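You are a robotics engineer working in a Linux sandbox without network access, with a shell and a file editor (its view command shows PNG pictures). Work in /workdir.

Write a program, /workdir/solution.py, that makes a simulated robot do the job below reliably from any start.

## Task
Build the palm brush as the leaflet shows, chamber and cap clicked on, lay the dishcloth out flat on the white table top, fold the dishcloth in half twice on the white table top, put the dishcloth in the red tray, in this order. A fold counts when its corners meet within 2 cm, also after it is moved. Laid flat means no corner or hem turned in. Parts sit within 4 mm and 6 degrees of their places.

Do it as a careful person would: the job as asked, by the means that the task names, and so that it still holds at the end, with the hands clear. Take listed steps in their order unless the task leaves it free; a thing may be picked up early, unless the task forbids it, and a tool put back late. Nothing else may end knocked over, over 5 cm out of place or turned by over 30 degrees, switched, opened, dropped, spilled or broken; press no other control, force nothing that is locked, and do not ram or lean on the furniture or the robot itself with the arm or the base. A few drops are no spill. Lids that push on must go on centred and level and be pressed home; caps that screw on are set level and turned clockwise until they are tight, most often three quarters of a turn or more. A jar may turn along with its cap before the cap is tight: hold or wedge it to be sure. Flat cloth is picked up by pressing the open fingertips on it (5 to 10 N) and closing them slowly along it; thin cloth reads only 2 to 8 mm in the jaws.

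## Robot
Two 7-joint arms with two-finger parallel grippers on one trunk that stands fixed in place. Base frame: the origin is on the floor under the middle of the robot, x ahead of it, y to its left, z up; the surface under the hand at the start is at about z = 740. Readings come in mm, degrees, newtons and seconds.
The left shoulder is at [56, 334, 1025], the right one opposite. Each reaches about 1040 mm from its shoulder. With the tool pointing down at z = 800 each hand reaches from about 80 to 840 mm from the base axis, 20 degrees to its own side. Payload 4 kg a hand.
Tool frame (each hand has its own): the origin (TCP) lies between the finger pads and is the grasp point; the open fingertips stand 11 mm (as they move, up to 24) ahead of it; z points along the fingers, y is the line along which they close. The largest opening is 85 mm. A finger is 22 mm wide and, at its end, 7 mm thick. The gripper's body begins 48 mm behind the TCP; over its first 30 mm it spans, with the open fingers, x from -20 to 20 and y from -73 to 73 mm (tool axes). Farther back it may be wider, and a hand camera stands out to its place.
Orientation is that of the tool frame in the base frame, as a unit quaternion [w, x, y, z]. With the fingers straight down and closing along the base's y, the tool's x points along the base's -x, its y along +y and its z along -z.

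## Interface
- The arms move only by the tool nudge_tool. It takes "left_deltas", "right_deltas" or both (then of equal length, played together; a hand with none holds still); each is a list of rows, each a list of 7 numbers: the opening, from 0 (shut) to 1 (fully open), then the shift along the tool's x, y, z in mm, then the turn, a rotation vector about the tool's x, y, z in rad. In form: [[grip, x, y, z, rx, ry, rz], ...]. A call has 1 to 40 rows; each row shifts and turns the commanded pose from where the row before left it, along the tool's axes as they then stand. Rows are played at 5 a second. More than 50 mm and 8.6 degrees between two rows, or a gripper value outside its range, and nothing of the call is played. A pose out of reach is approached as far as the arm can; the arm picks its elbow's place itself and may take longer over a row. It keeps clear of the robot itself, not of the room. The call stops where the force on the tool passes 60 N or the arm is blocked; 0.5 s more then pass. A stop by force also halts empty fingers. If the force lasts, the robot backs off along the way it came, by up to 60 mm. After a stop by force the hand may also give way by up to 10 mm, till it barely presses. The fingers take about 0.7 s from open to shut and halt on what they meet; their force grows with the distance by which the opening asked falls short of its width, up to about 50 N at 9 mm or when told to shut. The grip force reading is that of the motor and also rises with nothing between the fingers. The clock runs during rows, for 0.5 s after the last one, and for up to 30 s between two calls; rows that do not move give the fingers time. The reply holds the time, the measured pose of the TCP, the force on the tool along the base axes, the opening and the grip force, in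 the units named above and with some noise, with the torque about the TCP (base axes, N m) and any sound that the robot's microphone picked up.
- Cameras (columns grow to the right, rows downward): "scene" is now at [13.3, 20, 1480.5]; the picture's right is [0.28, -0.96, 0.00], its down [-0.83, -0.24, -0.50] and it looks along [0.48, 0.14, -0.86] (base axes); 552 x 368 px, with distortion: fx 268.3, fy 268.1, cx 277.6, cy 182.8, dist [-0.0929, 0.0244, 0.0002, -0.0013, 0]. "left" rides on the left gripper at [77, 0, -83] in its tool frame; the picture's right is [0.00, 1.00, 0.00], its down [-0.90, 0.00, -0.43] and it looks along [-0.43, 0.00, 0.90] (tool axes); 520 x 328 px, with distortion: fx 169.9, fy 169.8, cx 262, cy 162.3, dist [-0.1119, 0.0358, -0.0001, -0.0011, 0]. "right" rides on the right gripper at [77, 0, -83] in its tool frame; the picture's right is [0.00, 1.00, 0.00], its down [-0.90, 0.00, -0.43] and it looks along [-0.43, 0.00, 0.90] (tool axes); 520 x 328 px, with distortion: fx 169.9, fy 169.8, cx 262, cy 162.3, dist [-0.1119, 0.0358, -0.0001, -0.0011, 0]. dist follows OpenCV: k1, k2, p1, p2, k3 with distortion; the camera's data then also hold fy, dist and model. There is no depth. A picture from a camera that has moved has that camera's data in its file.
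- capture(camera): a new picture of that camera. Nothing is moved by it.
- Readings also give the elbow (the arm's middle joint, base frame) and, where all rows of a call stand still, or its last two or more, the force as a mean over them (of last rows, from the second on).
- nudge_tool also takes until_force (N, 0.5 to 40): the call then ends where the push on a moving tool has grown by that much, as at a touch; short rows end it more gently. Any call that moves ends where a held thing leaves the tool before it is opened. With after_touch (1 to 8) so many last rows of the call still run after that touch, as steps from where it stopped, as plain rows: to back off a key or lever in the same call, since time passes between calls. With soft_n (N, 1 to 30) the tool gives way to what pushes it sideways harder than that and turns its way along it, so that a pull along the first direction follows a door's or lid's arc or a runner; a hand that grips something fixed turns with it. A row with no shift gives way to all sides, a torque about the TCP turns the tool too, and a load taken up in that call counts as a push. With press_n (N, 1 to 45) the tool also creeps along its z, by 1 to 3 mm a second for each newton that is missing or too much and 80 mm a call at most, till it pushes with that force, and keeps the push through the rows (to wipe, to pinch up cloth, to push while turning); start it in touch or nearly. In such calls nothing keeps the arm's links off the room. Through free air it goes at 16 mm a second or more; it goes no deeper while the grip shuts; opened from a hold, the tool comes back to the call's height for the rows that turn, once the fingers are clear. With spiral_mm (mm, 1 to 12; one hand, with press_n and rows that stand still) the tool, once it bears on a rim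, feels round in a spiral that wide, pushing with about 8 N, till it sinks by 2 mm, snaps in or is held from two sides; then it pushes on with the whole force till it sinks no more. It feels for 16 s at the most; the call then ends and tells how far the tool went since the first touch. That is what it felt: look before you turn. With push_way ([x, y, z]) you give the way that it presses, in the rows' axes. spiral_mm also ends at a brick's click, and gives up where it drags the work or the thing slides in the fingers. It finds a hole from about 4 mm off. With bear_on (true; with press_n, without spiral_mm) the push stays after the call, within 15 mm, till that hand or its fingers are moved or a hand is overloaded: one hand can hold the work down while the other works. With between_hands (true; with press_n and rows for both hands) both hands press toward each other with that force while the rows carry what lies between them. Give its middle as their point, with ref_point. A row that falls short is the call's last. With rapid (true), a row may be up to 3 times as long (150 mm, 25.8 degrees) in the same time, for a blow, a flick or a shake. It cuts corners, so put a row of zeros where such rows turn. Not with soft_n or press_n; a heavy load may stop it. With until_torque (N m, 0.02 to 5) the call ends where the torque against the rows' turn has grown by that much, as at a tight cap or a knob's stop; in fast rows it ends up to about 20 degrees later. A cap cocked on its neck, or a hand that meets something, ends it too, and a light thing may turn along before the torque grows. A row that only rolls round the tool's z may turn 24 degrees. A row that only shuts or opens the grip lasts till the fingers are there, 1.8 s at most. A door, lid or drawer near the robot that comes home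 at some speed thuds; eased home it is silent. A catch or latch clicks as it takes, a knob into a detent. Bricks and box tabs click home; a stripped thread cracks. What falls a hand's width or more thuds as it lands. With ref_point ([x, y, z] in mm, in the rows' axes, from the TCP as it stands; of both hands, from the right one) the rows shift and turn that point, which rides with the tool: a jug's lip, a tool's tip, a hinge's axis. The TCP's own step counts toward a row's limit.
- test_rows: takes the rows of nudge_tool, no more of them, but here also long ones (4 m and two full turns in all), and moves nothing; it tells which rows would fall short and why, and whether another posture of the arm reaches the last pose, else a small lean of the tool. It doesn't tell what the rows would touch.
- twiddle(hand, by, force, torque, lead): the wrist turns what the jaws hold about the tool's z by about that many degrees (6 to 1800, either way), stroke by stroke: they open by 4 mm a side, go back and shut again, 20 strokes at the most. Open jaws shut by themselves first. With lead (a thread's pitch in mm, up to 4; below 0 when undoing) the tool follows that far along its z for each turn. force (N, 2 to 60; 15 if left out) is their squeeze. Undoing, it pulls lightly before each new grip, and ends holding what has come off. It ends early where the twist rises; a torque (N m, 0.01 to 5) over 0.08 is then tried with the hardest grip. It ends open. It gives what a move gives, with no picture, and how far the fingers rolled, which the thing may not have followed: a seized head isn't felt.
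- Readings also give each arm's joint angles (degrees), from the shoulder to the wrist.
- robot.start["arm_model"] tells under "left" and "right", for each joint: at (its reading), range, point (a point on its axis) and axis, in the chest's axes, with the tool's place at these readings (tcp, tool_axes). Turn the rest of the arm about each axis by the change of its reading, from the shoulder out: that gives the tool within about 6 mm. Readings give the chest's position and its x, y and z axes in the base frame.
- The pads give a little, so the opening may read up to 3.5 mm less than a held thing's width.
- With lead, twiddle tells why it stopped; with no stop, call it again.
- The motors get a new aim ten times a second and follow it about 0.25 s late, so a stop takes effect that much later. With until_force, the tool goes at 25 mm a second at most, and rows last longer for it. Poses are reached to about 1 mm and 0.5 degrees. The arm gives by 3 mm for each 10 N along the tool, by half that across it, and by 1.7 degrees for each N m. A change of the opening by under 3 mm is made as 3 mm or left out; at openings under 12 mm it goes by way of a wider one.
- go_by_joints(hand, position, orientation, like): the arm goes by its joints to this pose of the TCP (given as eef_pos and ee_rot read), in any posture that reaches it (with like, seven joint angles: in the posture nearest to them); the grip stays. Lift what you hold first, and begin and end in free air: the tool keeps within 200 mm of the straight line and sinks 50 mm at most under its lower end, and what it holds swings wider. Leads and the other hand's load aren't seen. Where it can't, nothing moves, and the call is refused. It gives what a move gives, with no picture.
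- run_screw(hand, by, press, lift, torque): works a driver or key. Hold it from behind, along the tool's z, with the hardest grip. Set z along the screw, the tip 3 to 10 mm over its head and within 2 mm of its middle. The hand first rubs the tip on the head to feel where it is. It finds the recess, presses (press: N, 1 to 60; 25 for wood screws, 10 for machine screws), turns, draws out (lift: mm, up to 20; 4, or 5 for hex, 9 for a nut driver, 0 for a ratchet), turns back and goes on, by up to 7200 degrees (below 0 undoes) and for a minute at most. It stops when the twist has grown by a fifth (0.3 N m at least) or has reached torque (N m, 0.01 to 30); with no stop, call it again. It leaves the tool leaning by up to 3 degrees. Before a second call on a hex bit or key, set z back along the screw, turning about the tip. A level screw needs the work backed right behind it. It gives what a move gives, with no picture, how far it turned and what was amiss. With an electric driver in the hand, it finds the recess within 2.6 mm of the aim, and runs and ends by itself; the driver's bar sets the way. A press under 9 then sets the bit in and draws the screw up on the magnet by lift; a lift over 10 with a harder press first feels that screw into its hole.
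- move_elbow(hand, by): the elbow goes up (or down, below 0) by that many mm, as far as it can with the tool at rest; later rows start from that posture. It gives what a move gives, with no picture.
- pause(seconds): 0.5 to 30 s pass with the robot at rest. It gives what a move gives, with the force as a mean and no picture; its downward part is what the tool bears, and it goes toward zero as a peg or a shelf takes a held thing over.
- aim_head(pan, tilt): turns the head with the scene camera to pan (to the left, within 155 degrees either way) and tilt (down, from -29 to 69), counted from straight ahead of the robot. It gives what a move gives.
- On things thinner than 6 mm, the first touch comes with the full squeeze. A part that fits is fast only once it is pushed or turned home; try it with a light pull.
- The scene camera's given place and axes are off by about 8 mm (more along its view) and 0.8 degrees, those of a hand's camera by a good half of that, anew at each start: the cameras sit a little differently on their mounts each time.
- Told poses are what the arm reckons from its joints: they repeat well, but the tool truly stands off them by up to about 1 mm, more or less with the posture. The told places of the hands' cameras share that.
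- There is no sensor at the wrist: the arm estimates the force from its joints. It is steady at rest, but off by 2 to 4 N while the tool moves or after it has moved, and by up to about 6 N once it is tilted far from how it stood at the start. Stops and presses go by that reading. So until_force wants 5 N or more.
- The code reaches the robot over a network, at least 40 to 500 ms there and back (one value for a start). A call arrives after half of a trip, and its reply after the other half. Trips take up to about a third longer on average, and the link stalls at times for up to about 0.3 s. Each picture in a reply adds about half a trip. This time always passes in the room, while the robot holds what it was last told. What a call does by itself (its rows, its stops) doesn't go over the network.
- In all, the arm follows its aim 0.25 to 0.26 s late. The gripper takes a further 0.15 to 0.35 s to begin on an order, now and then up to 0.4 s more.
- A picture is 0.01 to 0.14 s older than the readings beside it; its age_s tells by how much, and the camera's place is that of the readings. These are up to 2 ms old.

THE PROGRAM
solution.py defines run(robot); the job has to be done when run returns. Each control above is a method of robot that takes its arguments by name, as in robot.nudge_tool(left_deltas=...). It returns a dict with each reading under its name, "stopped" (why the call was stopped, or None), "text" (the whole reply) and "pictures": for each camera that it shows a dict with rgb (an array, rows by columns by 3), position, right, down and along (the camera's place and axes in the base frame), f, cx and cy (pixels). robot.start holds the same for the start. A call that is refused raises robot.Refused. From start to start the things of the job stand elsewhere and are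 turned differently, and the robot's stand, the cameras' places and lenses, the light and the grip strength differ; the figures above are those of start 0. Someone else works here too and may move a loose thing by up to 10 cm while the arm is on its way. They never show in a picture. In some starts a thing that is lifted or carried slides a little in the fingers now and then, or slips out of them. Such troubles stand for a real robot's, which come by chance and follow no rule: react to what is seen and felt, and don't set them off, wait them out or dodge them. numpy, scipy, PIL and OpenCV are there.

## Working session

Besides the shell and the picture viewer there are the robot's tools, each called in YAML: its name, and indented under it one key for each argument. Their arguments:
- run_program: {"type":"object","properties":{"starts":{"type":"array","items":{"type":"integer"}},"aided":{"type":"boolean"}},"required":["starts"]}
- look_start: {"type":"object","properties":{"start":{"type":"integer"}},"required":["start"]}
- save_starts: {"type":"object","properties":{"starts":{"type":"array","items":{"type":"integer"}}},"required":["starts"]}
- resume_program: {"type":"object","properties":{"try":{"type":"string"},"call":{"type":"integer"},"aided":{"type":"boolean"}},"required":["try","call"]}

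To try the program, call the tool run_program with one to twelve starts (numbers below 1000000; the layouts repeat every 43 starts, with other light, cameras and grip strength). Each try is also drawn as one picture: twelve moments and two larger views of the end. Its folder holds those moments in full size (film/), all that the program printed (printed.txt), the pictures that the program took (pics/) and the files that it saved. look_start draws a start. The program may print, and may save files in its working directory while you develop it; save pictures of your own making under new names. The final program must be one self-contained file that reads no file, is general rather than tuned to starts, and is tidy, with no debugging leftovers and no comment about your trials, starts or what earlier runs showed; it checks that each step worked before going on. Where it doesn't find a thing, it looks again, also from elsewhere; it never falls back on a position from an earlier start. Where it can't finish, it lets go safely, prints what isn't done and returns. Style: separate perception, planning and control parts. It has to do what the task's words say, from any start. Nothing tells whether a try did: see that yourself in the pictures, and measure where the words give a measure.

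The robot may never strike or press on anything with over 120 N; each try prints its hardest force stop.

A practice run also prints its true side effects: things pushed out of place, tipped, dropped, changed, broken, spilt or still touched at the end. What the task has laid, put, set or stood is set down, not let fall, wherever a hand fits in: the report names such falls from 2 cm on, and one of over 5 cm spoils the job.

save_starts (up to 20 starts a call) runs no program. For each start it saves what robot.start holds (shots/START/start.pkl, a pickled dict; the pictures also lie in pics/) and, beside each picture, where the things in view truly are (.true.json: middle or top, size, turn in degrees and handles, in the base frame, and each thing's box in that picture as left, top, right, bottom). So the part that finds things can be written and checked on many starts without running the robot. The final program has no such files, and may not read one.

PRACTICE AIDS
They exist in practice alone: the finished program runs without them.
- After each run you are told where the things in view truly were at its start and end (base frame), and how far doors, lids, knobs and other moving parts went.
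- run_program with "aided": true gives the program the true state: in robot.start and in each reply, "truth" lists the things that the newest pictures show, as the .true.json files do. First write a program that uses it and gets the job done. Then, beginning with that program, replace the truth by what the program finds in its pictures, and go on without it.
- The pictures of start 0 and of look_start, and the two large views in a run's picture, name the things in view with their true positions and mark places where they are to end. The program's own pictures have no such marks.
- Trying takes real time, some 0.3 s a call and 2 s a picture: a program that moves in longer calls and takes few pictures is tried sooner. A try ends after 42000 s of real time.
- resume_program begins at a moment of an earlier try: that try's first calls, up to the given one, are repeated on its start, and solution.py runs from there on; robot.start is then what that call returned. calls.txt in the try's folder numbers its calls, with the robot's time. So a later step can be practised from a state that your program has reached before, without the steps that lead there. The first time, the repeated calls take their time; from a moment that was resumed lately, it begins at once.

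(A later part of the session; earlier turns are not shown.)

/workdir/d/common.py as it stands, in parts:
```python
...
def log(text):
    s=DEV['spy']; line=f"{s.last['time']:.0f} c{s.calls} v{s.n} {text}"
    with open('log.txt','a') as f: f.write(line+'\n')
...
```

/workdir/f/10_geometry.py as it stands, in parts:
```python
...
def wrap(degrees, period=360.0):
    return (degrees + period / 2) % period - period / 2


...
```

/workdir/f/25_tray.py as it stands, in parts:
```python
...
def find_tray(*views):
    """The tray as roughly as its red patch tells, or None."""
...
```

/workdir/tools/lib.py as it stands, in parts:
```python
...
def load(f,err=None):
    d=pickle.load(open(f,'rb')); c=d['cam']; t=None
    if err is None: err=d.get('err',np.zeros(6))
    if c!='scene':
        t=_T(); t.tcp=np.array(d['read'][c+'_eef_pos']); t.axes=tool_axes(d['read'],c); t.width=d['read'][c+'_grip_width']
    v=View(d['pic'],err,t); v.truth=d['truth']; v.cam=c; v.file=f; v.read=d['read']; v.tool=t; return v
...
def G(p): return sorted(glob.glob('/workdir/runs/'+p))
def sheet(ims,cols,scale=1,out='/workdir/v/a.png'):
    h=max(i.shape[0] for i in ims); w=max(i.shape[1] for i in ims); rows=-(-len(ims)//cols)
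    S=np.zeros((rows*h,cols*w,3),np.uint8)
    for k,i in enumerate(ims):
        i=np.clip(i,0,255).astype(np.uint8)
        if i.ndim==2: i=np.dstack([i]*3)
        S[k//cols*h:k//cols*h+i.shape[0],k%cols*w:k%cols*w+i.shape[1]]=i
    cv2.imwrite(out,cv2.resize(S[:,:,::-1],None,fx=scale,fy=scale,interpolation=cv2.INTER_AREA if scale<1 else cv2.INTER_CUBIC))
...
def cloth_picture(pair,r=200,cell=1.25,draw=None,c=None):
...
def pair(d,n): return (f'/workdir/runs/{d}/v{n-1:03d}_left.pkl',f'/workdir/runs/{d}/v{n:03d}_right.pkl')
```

resume_program:
  try: "129_start87"
  call: 212
  aided: true

```text
start 87: the program ran to its end; ended at 736 s after 131 calls; force stops 0; side effects: none; picture: runs/132_start87/film.png
truly, at the start (base frame, mm): drip dish middle [559.0, -16.0, 756.0], turned -88.0 degrees; drain grid middle [545.0, 207.0, 748.0], turned 4.0 degrees; bristle head middle [620.0, 84.0, 758.0], turned 73.0 degrees; soap chamber middle [722.0, 43.0, 759.0], turned 9.0 degrees; push cap middle [693.0, -68.0, 750.0], turned 112.0 degrees; dishcloth middle [589.0, -221.0, 760.0], its own corners [[545.0, -189.0, 741.0], [560.0, -283.0, 741.0], [709.0, -300.0, 741.0], [679.0, -110.0, 745.0]], 33% lying open; white table top top [660.0, 150.0, 740.0], turned 90.0 degrees; set tray top [394.0, 91.0, 744.0], turned -92.0 degrees; sandal soap middle [505.0, 315.0, 749.0], turned -81.0 degrees; rose soap middle [420.0, 315.0, 749.0], turned -95.0 degrees; red tray middle [394.0, 91.0, 754.0], turned -92.0 degrees; sampler box right side middle [472.0, 414.0, 741.0], turned to -0.0 degrees (shut 90.0, open 0.0); sampler box right back ear middle [561.0, 414.0, 741.0], turned to 0.0 degrees (shut 90.0, open 0.0); sampler box right front ear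 middle [382.0, 414.0, 741.0], turned to -0.0 degrees (shut 90.0, open 0.0); sampler box right lid wing middle [648.0, 425.0, 741.0], turned to 0.0 degrees (shut 90.0, open 0.0); sampler box middle [472.0, 520.0, 741.0], turned -90.0 degrees
truly, at the end (base frame, mm): drip dish middle [559.0, -16.0, 756.0], turned -88.0 degrees; bristle head middle [558.0, -16.0, 782.0], turned 62.0 degrees; soap chamber middle [558.0, -16.0, 812.0], turned -3.0 degrees; push cap middle [558.0, -16.0, 835.0], turned 122.0 degrees; dishcloth middle [395.0, 107.0, 748.0], its own corners [[465.0, 164.0, 754.0], [466.0, 185.0, 745.0], [467.0, 183.0, 748.0], [467.0, 169.0, 748.0]], 28% lying open; white table top top [660.0, 150.0, 740.0], turned 90.0 degrees; set tray top [394.0, 91.0, 744.0], turned -92.0 degrees; rose soap middle [420.0, 315.0, 749.0], turned -95.0 degrees; sandal soap middle [505.0, 315.0, 749.0], turned -81.0 degrees; red tray middle [394.0, 91.0, 754.0], turned -92.0 degrees; sampler box right front ear middle [382.0, 414.0, 741.0], turned to -0.0 degrees (shut 90.0, open 0.0); sampler box right side middle [472.0, 414.0, 741.0], turned to -0.0 degrees (shut 90.0, open 0.0); sampler box right back ear middle [561.0, 414.0, 741.0], turned to 0.0 degrees (shut 90.0, open 0.0); sampler box front wall middle [383.0, 520.0, 741.0], turned to -0.0 degrees (shut 90.0, open 0.0); sampler box wall top middle [355.0, 520.0, 741.0], turned to -0.0 degrees (shut 90.0, open 0.0); sampler box inner wall middle [328.0, 520.0, 741.0], turned to -0.0 degrees (shut 90.0, open 0.0)
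truly, parts that move: sampler box right side turns from 90 (shut) to 0 (open) degrees: -0 at the start, -0 to -0 on the way, -0 at the end; sampler box right back ear turns from 90 (shut) to 0 (open) degrees: 0 at the start, 0 to 0 on the way, 0 at the end; sampler box right front ear turns from 90 (shut) to 0 (open) degrees: -0 at the start, -0 to -0 on the way, -0 at the end; sampler box right lid wing turns from 90 (shut) to 0 (open) degrees: 0 at the start, 0 to 0 on the way, 0 at the end; sampler box left front ear turns from 90 (shut) to 0 (open) degrees: -0 at the start, -0 to -0 on the way, -0 at the end; sampler box front wall turns from 90 (shut) to 0 (open) degrees: -0 at the start, -0 to -0 on the way, -0 at the end; sampler box left side turns from 90 (shut) to 0 (open) degrees: -0 at the start, -0 to -0 on the way, -0 at the end; sampler box wall top turns from 90 (shut) to 0 (open) degrees: -0 at the start, -0 to -0 on the way, -0 at the end
```

```bash
cd /workdir; tools/lg 132 " at |diag|faces|F1|fold_once|fold_again" 20| cut -c1-130; tools/pk 132; python - <<'P'
import sys; sys.path.insert(0,'tools')
from lib import *
L=[l.split() for l in open('runs/132_start87/log.txt')]
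A=[p for p in L if p[3]=='at']; S=[p for p in L if 'SPREAD' in p and p[3]=='SEEN']
ims=[cv2.resize(load(f"runs/132_start87/v{int(p[2][1:]):03d}_right.pkl").rgb[:,96:424],(300,300)) for p in A[4:9]]
ims+=[cloth_picture(pair('132_start87',int(p[2][1:])),105,0.7) for p in S[:3]+S[-2:]]
sheet(ims,5,0.85)
P
```

```text
== 132_start87
450 c4 v3   diag seen 6 true 10
462 c11 v5 SEEN 1.0 top 7 sides [296,296,295,297] z [3,6,2,7] | a0.99 [297,292,292,293] [1,1,7,2] fold_once
504 c27 v9 SEEN 0.51 top 10 gaps [0,-1,6] [2,3,-1] | a0.50 [146,300,145,300] [1,7,1,0] fold_again
520 c34 v11 SEEN 0.5 top 10 gaps [0,-2,7] [3,2,-2] | a0.50 [146,300,145,298] [1,7,2,1] fold_again
535 c41 v13 SEEN 0.51 top 9 gaps [-1,-2,7] [4,3,-7] | a0.46 [144,280,145,276] [0,6,1,0] fold_again
556 c52 v16   faces w2.4 f29 w2.4 f48 like 0.96 over [18. 20.] pulled [-6.  5.]
556 c53 v17   at grip c0 (0,0,0) c3 (0,0,0) c1-tip (-3,-17,12) c2-tip (-7,-20,16) c1-c0 (-291,13,14) top 19
558 c55 v18   at 0.02 c0 (1,0,0) c3 (1,1,0) c1-tip (-3,-16,13) c2-tip (-7,-18,17) c1-c0 (-282,8,33) top 38
561 c57 v19   at 0.22 c0 (4,1,0) c3 (4,2,0) c1-tip (-3,-15,14) c2-tip (-3,-18,19) c1-c0 (-230,14,92) top 98
564 c59 v20   at 0.47 c0 (6,1,0) c3 (6,2,-1) c1-tip (-1,-15,16) c2-tip (0,-18,19) c1-c0 (-158,10,140) top 144
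567 c61 v21   at 0.74 c0 (6,1,0) c3 (6,2,-1) c1-tip (3,-15,15) c2-tip (3,-19,17) c1-c0 (-78,7,100) top 103
569 c63 v22   at 0.96 c0 (7,1,0) c3 (7,2,-1) c1-tip (6,-16,14) c2-tip (4,-20,17) c1-c0 (-15,3,43) top 47
571 c65 v23   at 1 c0 (10,2,0) c3 (10,3,1) c1-tip (6,-16,14) c2-tip (4,-21,16) c1-c0 (-6,1,27) top 31
575 c68 v24   at open c0 (9,2,0) c3 (10,3,-2) c1-tip (4,-19,14) c2-tip (2,-25,13) c1-c0 (-7,4,33) top 34
577 c70 v25   at out c0 (9,2,0) c3 (10,2,-5) c1-tip (11,6,-11) c2-tip (12,1,-18) c1-c0 (-2,-6,10) top 21
580 c72 v26   at up c0 (9,2,0) c3 (10,2,-5) c1-tip (10,8,-68) c2-tip (11,3,-75) c1-c0 (-2,-6,10) top 21
676 c110 v37   faces w4.0 f36 w3.6 f30 like 0.86 over [22. 20.] pulled [1. 1.]
132_start87
  turn    S12 H11 t21 3(0,2,2) 2(-1,11,3) 1(-2,6,10)
  turn    S14 H12 t20 3(-1,2,2) 2(-3,12,3) 1(-5,6,12)
  put_in_ S15 H13 t17 3(0,2,2) 2(-2,13,3) 1(-5,7,12)
  put_in_ S21 H14 t17 3(2,3,7) 2(1,14,9) 1(-2,9,19)
  landed  S19 H17 t48 3(-4,6,3) 2(-6,15,10) 1(-7,15,8)
  neaten  S23 H21 t23 3(2,5,-6) 2(2,19,-6) 1(1,21,-9)
  None    S23 H21 t23 3(2,5,-6) 2(2,19,-6) 1(1,21,-9)
```

View /workdir/v/a.png

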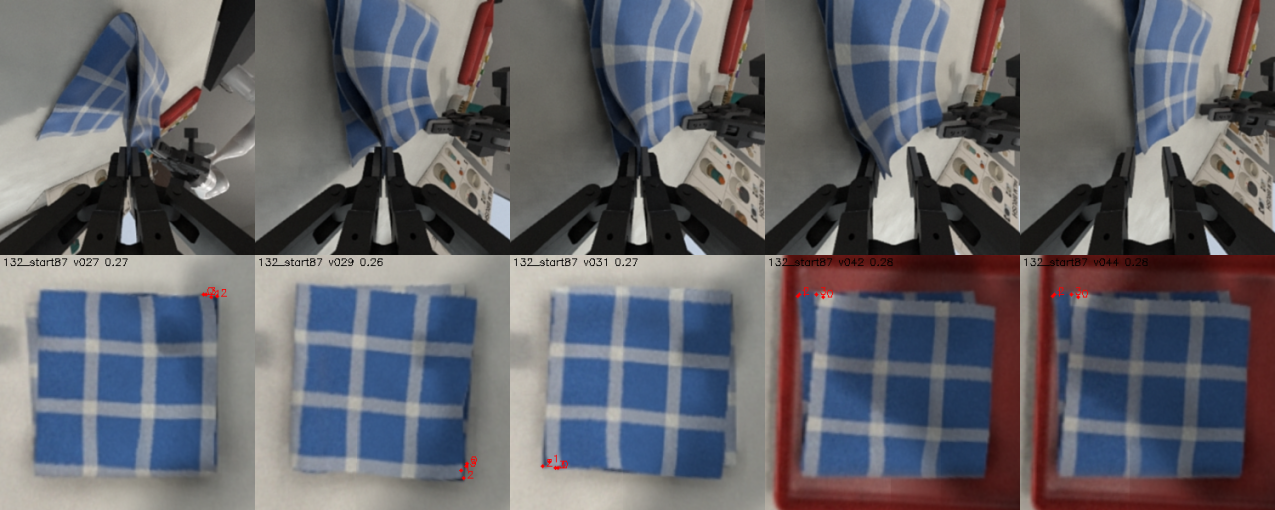

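```bash
cd /workdir; python - <<'P'
import sys; sys.path.insert(0,'tools')
from lib import *
for d in G('129_start*'):
    b=pickle.load(open(d+'/bench.pkl','rb')); L=[l.split() for l in open(d+'/log.txt')]
    n=[int(p[2][1:]) for p in L if p[-1]=='neaten']
    if not n: continue
    vs=[load(f) for f in pair(d.split('/')[-1],n[0])]; T=vs[1].truth; t=T['red tray']; ft=find_tray(*vs)
    print(d[-2:],'bench',(b['tray']['centre']-t['centre'][:2]).round(),round(wrap(b['tray']['yaw']-t['yaw'],90)),'survey',ft and (ft.centre-t['centre'][:2]).round(),'cloth',np.array(T['dishcloth']['centre'][:2])-t['centre'][:2],[' '.join(p[4:]) for p in L if p[3]=='tray'][0], t['yaw'])
P
cat f/20_view.py | sed -n 75,148p
```

```text
82 bench [-2.  1.] 0 survey [-1. -0.] cloth [-4.  2.] n2 err [2. 2.] 0 -88.0
83 bench [ 1. -1.] 0 survey [1. 0.] cloth [12. -6.] n2 err [ 4. -0.] 1 -106.0
84 bench [-1.  1.] 1 survey [-1.  1.] cloth [-1.  5.] n2 err [2. 2.] 1 -101.0
85 bench [-1. -1.] 0 survey [ 0. -1.] cloth [ 0. -6.] n2 err [ 2. -0.] -0 -86.0
86 bench [ 1. -0.] 0 survey [ 1. -0.] cloth [ 8. 14.] n2 err [5. 1.] -0 -95.0
87 bench [-1. -0.] 0 survey [-1. -1.] cloth [ 2. 21.] n2 err [ 3. -0.] -0 -92.0
88 bench [-0.  0.] 1 survey [ 1. -0.] cloth [ 5. 10.] n2 err [ 4. -2.] -0 -97.0
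89 bench [-0. -1.] 0 survey [-0. -0.] cloth [ 3. -7.] n2 err [ 3. -2.] -0 -83.0
90 bench [-1.  1.] 1 survey [-1.  0.] cloth [-6.  4.] n2 err [3. 2.] 1 -93.0
        """Which pixels lie in the picture and clear of the gripper."""
        u, v = pixels[..., 0], pixels[..., 1]
        column = np.clip(u, 0, len(self.last_row) - 1).astype(int)
        return (u > 1) & (u < len(self.last_row) - 2) & (v > 1) & (v < self.last_row[column])


class TopView:
    """A picture redrawn as a map of the level plane at height z."""

    def __init__(self, view, z, low, high, cell):
        self.cell = cell
        self.places = grid_of(low, high, cell)
        pixels = view.project(at_height(self.places, z))
        self.seen = view.shows(pixels)
        self.tints = view.sample(pixels, view.tints)
        self.red, self.blue, self.light = np.moveaxis(self.tints, -1, 0)

    def place(self, cells):
        """Places of cells given in OpenCV's order."""
        return self.places[0, 0] + np.asarray(cells, float)[..., ::-1] * self.cell

    def read(self, values, places):
        """The values of a map at these places."""
        rows, columns = np.moveaxis((places - self.places[0, 0]) / self.cell, -1, 0).astype(np.float32)
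        return cv2.remap(values.astype(np.float32), columns, rows, cv2.INTER_LINEAR)

    def ring_mean(self, values, inner, outer):
        """For each cell, the mean of the values from inner to outer mm around it."""
        count = int(outer / self.cell) + 1
        radii = np.linalg.norm(grid_of([-count] * 2, [count + 1] * 2, 1), axis=-1) * self.cell
        ring = ((radii >= inner) & (radii <= outer)).astype(np.float32)
        seen = self.seen.astype(np.float32)
        weight = np.maximum(cv2.filter2D(seen, -1, ring), 0.7 * ring.sum())
        return cv2.filter2D(values.astype(np.float32) * seen, -1, ring) / weight

    def patches(self, mask):
        """The connected patches of a mask, largest first."""
        count, labels, stats, _ = cv2.connectedComponentsWithStats(mask.astype(np.uint8))
        order = 1 + np.argsort(-stats[1:, cv2.CC_STAT_AREA])
        return [labels == label for label in order[:8]]

    def outline(self, patch):
        """The outer edge of a patch, anticlockwise, a point each millimetre."""
        fine = cv2.resize(cv2.GaussianBlur(patch.astype(np.float32), (0, 0), 0.8), None, fx=3, fy=3) > 0.45
        contours = cv2.findContours(fine.astype(np.uint8), cv2.RETR_EXTERNAL, cv2.CHAIN_APPROX_NONE)[0]
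        points = gaussian_filter1d(self.place((max(contours, key=len)[:, 0] - 1) / 3), 3, axis=0, mode="wrap")
        if cv2.contourArea(points.astype(np.float32), oriented=True) < 0:
            points = points[::-1]
        run = np.cumsum(np.linalg.norm(points - np.roll(points, 1, axis=0), axis=1))
        return np.stack([np.interp(np.arange(run[-1]), run, axis, period=run[-1]) for axis in points.T], axis=1)

    def shape(self, operation, mask, size):
        """Open, close, grow or shrink a mask with a disc of this diameter."""
        cells = 2 * int(size / self.cell / 2) + 1
        disc = cv2.getStructuringElement(cv2.MORPH_ELLIPSE, (cells, cells))
        return cv2.morphologyEx(mask.astype(np.uint8), operation, disc).astype(bool)


def ramp(values, low, high):
    """0 at low, 1 at high, and level beyond them."""
    return np.clip((values - low) / (high - low), 0, 1)


def find_edges(view, image, points, outward, reach):
    """Along outward through each point: the pixel where the image falls most, and by how much."""
    offsets = np.linspace(-reach, reach, 49)
    pixels = view.project(points[:, None] + offsets[None, :, None] * outward[:, None])
    profiles = cv2.GaussianBlur(view.sample(pixels, image.astype(np.float32)), (9, 1), 1.5)
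    falls = profiles[:, :-2] - profiles[:, 2:]
    peaks = np.maximum(falls - 0.6 * falls.max(axis=1, keepdims=True), 0)
    peaks *= np.abs(np.arange(47) - falls.argmax(axis=1)[:, None]) < 12
    steps = (peaks * offsets[1:-1]).sum(axis=1) / np.maximum(peaks.sum(axis=1), 1e-9)
    contrast = np.where(peaks > 0, falls, 0).sum(axis=1) * view.shows(pixels).all(axis=1) / 2
    return view.project(points + steps[:, None] * outward), contrast
```

```bash
cd /workdir && ls && wc -l f/*.py d/*.py && cat mk
```

```text
d
f
mk
pics
runs
shots
solution.py
src
start0
tools
v
    42 f/00_head.py
   122 f/10_geometry.py
   148 f/20_view.py
    72 f/25_tray.py
   109 f/27_parts.py
   169 f/30_cloth.py
    96 f/50_reach.py
    43 f/52_brushplan.py
   334 f/54_clothplan.py
   170 f/56_edgeplan.py
   222 f/60_control.py
   103 f/62_fingers.py
    83 f/70_job.py
   161 f/72_brush.py
   270 f/74_cloth.py
    17 f/80_run.py
    17 d/brush.py
    46 d/cl.py
    37 d/cloth.py
    38 d/common.py
   108 d/eg.py
    18 d/fl.py
    30 d/flat.py
    33 d/full.py
    67 d/fv.py
    15 d/ir.py
    28 d/ld.py
    43 d/mf.py
    21 d/pat.py
    20 d/post.py
     4 d/probe.py
    39 d/rf.py
    52 d/stat.py
    26 d/survey.py
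     3 d/t1.py
     1 d/t2.py
     5 d/t3.py
     6 d/t4.py
     8 d/t5.py
     6 d/t6.py
    10 d/tl.py
    21 d/v.py
  2863 total
#!/bin/bash
cd /workdir
python - "$@" <<'P'
import sys,glob
s='\n\n'.join(open(f).read().rstrip('\n')+'\n' for f in sorted(glob.glob('f/*.py')))
if len(sys.argv)>1: s+='\n\n'+open('d/common.py').read()+''.join('\n'+open('d/'+n+'.py').read() for n in sys.argv[1:])
open('solution.py','w').write(s); compile(s,'solution.py','exec')
P
```

```bash
cd /workdir && cat f/74_cloth.py
```

```text
class ClothFolder:
    """Spreads the dishcloth, folds it twice and lays it in the tray."""

    def __init__(self, arms, lookout, brush):
        self.arms, self.lookout, self.brush, self.hands = arms, lookout, brush, ClothHands(arms)
        tray = lookout.search(find_tray, "tray")
        self.bench = Bench(persist("measure the table", self.measure_table, 3, arms.park), tray, brush)
        self.expected = None  # where the cloth should be
        self.lengths = None  # of the folded cloth's left and right sides
        self.folds = 0
        self.turns = 0  # quarter turns since the last fold
        self.draws = 0  # since the cloth was last lifted
        self.smoothed = self.squared = False  # likewise
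        self.hangs = 0  # by anything but two open corners

    def work(self):
        persist("slide the dishcloth", lambda: self.slide(self.locate()), 3, self.let_go)
        self.finish()

    def finish(self):
        """Look at the cloth and do the step that it calls for, until it lies folded in the tray."""
        for _ in range(30):
            try:
                cloth = self.survey()
                step = self.next_step(cloth)
                if step is None:
                    return
                step(cloth)
            except Trouble as trouble:
                report(f"dishcloth: {trouble}")
                persist("let go of the dishcloth", self.let_go, 3, lambda: self.arms.rise(HANDS, 30))
        raise Trouble("could not fold the dishcloth")

    def next_step(self, cloth):
        frame, depths = cloth.frame(90), self.bench.tray.depths(cloth.outline)
        if np.mean(depths > 0) > 0.1:
            if self.folds == 2 and depths.min() > -4 and frame.fits((118, 180), (118, 180), 30):
                return None if self.smoothed else self.neaten
            return self.fetch
        if not self.smoothed and frame.fits((272, 312), (272, 312), 19) and cloth.area > 0.93 * CLOTH_SIDE ** 2:
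            return self.smooth
        if frame.fits((281, 308), (281, 308), 14.5) and cloth.area > 0.955 * CLOTH_SIDE ** 2:
            return self.fold_once if self.squared else self.square
        hidden = 45 if cloth.outline[:, 0].min() < self.bench.table.front + 6 else 0
        if self.folds == 1 and frame.fits((132, 165), (280 - hidden, 315), 25):
            return self.fold_again
        if self.folds == 2 and frame.fits((118, 180), (118 - hidden, 180), 30):
            return self.turn if self.turns < 2 else self.put_in_tray
        return self.spread

    # Looking

    def measure_table(self):
        rough = self.lookout.search(find_table, "table")
        self.arms.fly(survey_poses(np.array([rough.front + 70, rough.right + 140]), 900))
        table = refine_table([self.arms.look(hand) for hand in HANDS], rough)
        if table is None:
            raise Trouble("its edges are not to be seen")
        return table

    def update_tray(self):
        """Look for the tray without moving; return whether it stands where it stood."""
        old = self.bench.tray
        tray = find_tray(*map(self.arms.look, HANDS)) or find_tray(self.arms.look("scene"))
        if tray is None:
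            raise Trouble("the tray is not to be seen")
        if norm(tray.centre - old.centre) < 10 and abs(wrap(tray.yaw - old.yaw, 90)) < 6:
            return True
        self.bench = Bench(self.bench.table, tray, self.brush)
        return False

    def locate(self):
        return self.lookout.search(lambda view: find_cloth([view], self.bench.table, 3.0), "dishcloth")

    def survey(self):
        """Look at the cloth with both hands' cameras."""
        centre = self.locate().centre if self.expected is None else self.expected
        self.expected = None
        if any(map(self.arms.wound, HANDS)):
            self.arms.park()
        for z in (872, 900, 950):
            self.arms.fly(survey_poses(centre, z), over=872)
            self.arms.raise_elbows(22)
            cloth = find_cloth([self.arms.look(hand) for hand in HANDS], self.bench.table)
            if cloth and cloth.whole:
                self.expected = cloth.centre
                return cloth
            centre = (cloth or self.locate()).centre
        raise Trouble("the cloth is not wholly in view")

    def approach(self, poses, cloth):
        """Bring the open fingers down to the cloth and make sure that it still lies as it was seen."""
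        self.arms.fly({hand: pose.raised(45) for hand, pose in poses.items()}, over=865)
        self.arms.move({hand: pose.raised(12) for hand, pose in poses.items()}, step=12.0)
        self.confirm(cloth)

    def confirm(self, cloth):
        now = find_cloth([self.arms.look(hand) for hand in HANDS], self.bench.table)
        if now is None or cloth.likeness(now) < 0.3:
            raise Trouble("the cloth has been moved")

    # Spreading

    def slide(self, cloth):
        goal = plan_slide(cloth, self.bench)
        self.arms.fly({"left": parked("left")})
        pose = Pose.at_tip(at_height(cloth.centre, TABLE_Z + 14), -90, width=40.0)
        self.hands.drag(sliding({"right": reaching("right", pose)}, [goal - cloth.centre]))
        self.expected = goal + [40, 0]

    def spread(self, cloth):
        """Hang the cloth by two open corners. Where it has none, draw some out, or else hang it by what sticks out."""
        self.folds = 0
        for plan in plans_for_spreading(cloth, self.bench, clean=True):
            return self.hang(*plan)
        drawing = plan_drawing(cloth, self.bench) if self.draws < 2 else None
        if drawing:
            return self.draw_apart(cloth, *drawing)
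        plans = list(itertools.islice(plans_for_spreading(cloth, self.bench, clean=False), 1 + self.hangs % 3))
        self.hangs += 1
        return self.hang(*plans[-1]) if plans else self.slide(cloth)

    def fetch(self, cloth):
        """Lift a cloth that lies badly on the tray back onto the free table."""
        if not self.update_tray():
            return
        pose = plan_fetch(cloth, self.bench)
        self.arms.fly({"left": parked("left")})
        self.arms.fly({"right": pose.raised(50)})
        self.hands.pinch({"right": pose}, 8)
        self.arms.rise(["right"], 100)
        self.let_go()

    def draw_apart(self, cloth, way, shift):
        self.draws += 1
        self.hands.drag(way)
        self.expected = cloth.centre + shift * 2 / 3

    def hang(self, pinches, hold):
        """Take the cloth up with both hands, let it hang and lay it out."""
        arms, hands = self.arms, self.hands
        lay = plan_lay(hold, SPREADING, self.bench)
        arms.fly({hand: pose.raised(50) for hand, pose in pinches.items()}, over=865)
        hands.pinch(pinches, 9)
        hands.check()
        arms.move({hand: reaching(hand, pose.spread(0).raised(110)) for hand, pose in pinches.items()}, step=20.0)
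        hands.carry(replace(hold, middle=(hold.middle + lay.centre) / 2), lay)
        lay = hands.stretch(lay)
        hands.lay_down(lay)
        hands.unpinch({hand: unit(lay.hold.forward + toward(lay.hold.line) * SIDE[hand]) for hand in HANDS})
        self.draws, self.smoothed, self.squared = 0, False, False
        self.expected = lay.centre

    def smooth(self, cloth):
        """Stroke the corners of the spread cloth flat, first the far ones."""
        self.smoothed, corners = True, cloth.frame(90).corners
        for pair in corners[[[1, 0], [2, 3]]]:
            self.smooth_corners(dict(zip(HANDS, pair)), corners.mean(axis=0), ONE_LAYER)

    def square(self, cloth):
        self.squared, way = True, plan_squaring(cloth.frame(90), self.bench)
        if way:
            self.hands.drag(way)

    def smooth_corners(self, corners, middle, stroke):
        ways = {hand: unit(corner - middle) for hand, corner in corners.items()}
        poses = {hand: plan_smoothing(hand, corner, ways[hand], stroke, self.bench) for hand, corner in corners.items()}
        poses = {hand: pose for hand, pose in poses.items() if pose}
        if poses:
            self.hands.smooth(poses, ways, stroke)

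    # Folding

    def fold_once(self, cloth):
        """Take the flat cloth by the middles of two opposite hems, so that it hangs doubled, and lay it down."""
        hands, hold = self.hands, hold_across(cloth.frame(90))
        pinches, lay = hold.pinches(TABLE_Z + 8, 0, 40.0), plan_lay(hold, FIRST_FOLD, self.bench)
        self.approach(pinches, cloth)
        hands.pinch(pinches, 8)
        hands.check()
        self.folds, self.expected = 1, lay.centre
        hands.carry(hold, lay)
        hands.lay_down(lay)
        hands.leave(lay)

    def take_near_end(self, cloth):
        """Take the folded cloth's near end if it lies ready, and return how it lay; else slide it that way."""
        frame, front = cloth.frame(90), self.bench.table.front
        if cloth.outline[:, 0].min() > front + 6 or self.lengths is None:
            self.lengths = frame.sides[[1, 3]]
        folded = Folded.seen(frame, self.lengths, front)
        slide = folded.slide(self.bench.lane)
        if slide:
            starts, ends = slide
            way = plan_presses(starts, ends, self.bench)
            if way:
                self.expected = cloth.centre + (ends - starts).mean(axis=0)
                self.hands.drag(way)
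            else:
                self.reposition(frame, 0)
            return None
        self.arms.raise_elbows(8)
        self.arms.fly(folded.hold().entering()[0], over=865)
        self.confirm(cloth)
        self.hands.take_by_faces(folded.hold())
        return folded

    def fold_again(self, cloth):
        """Turn the near end of the doubled cloth over onto the far one."""
        folded = self.take_near_end(cloth)
        if folded:
            target = folded.fold_target()
            *arc, down = folded.hold().flipping(target)
            self.folds, self.turns, self.expected = 2, 0, target.ahead(-60).middle
            self.arms.move(*arc, step=15.0, turn=8.0)
            self.arms.move(down, step=8.0)
            self.hands.put_down(target, ON_TABLE)

    def turn(self, cloth):
        """Turn the folded cloth by a quarter, to bring its corners toward the robot."""
        self.reposition(cloth.frame(90), -90)
        self.turns += 1

    def reposition(self, frame, turn):
        self.expected = np.array([self.bench.table.front + 85 + frame.sides.max() / 2, self.bench.lane])
        self.hands.drag(plan_turning(frame, self.expected, turn))

    def put_in_tray(self, cloth):
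        """Take the folded cloth by its open end, which keeps its corners together, and lay it in the tray."""
        folded, arms = self.take_near_end(cloth), self.arms
        if folded:
            hold, length = replace(folded.hold(), span=folded.hold().span - SLACK), folded.hanging_length()
            arms.move(*hold.lifting(length), step=15.0, turn=8.0)
            self.hands.check()
            start, target = self.bring_to_tray(hold.ahead(80), length)
            self.expected, self.smoothed = target.middle, False
            arms.move(*start.landing(target), step=10.0, turn=8.0)
            self.hands.put_down(target.ahead(LANDED), IN_TRAY)

    def neaten(self, cloth):
        """Stroke down the corners, which the grip has bent up."""
        self.smoothed, corners = True, cloth.frame(90).corners
        self.arms.fly({"right": parked("right")})
        self.smooth_corners({"left": corners[1]}, corners.mean(axis=0), ALL_LAYERS)

    def bring_to_tray(self, hold, length):
        """Carry the hanging cloth up to the tray, following it if it has been moved; return the hold and that over the tray."""
        for _ in range(4):
            target = hold.over(self.bench.tray)
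            start = target.before_edge(self.bench.table.front)
            self.arms.move(*hold.carrying(start, length), step=20.0)
            self.hands.check()
            if self.update_tray():
                return start, target
            hold = start
        raise Trouble("the tray does not stay in its place")

    def let_go(self):
        """Lay down what the hands still hold, and open them."""
        arms = self.arms
        high = [hand for hand in self.hands.holding() if arms.pose(hand).tip[2] > TABLE_Z + 60][-1:]
        free = [hand for hand in HANDS if hand not in high]
        arms.set_width(free, 35)
        arms.rise(free, 40)
        for hand in high:
            arms.fly({other: parked(other) for other in free})
            self.expected, self.folds, self.draws = self.bench.middle, 0, 0
            arms.rise([hand], TABLE_Z + 400 - arms.pose(hand).tip[2])
            arms.move(*plan_trail(hand, -50, self.bench), step=20.0)
            self.hands.unpinch({hand: toward(-50)})
```

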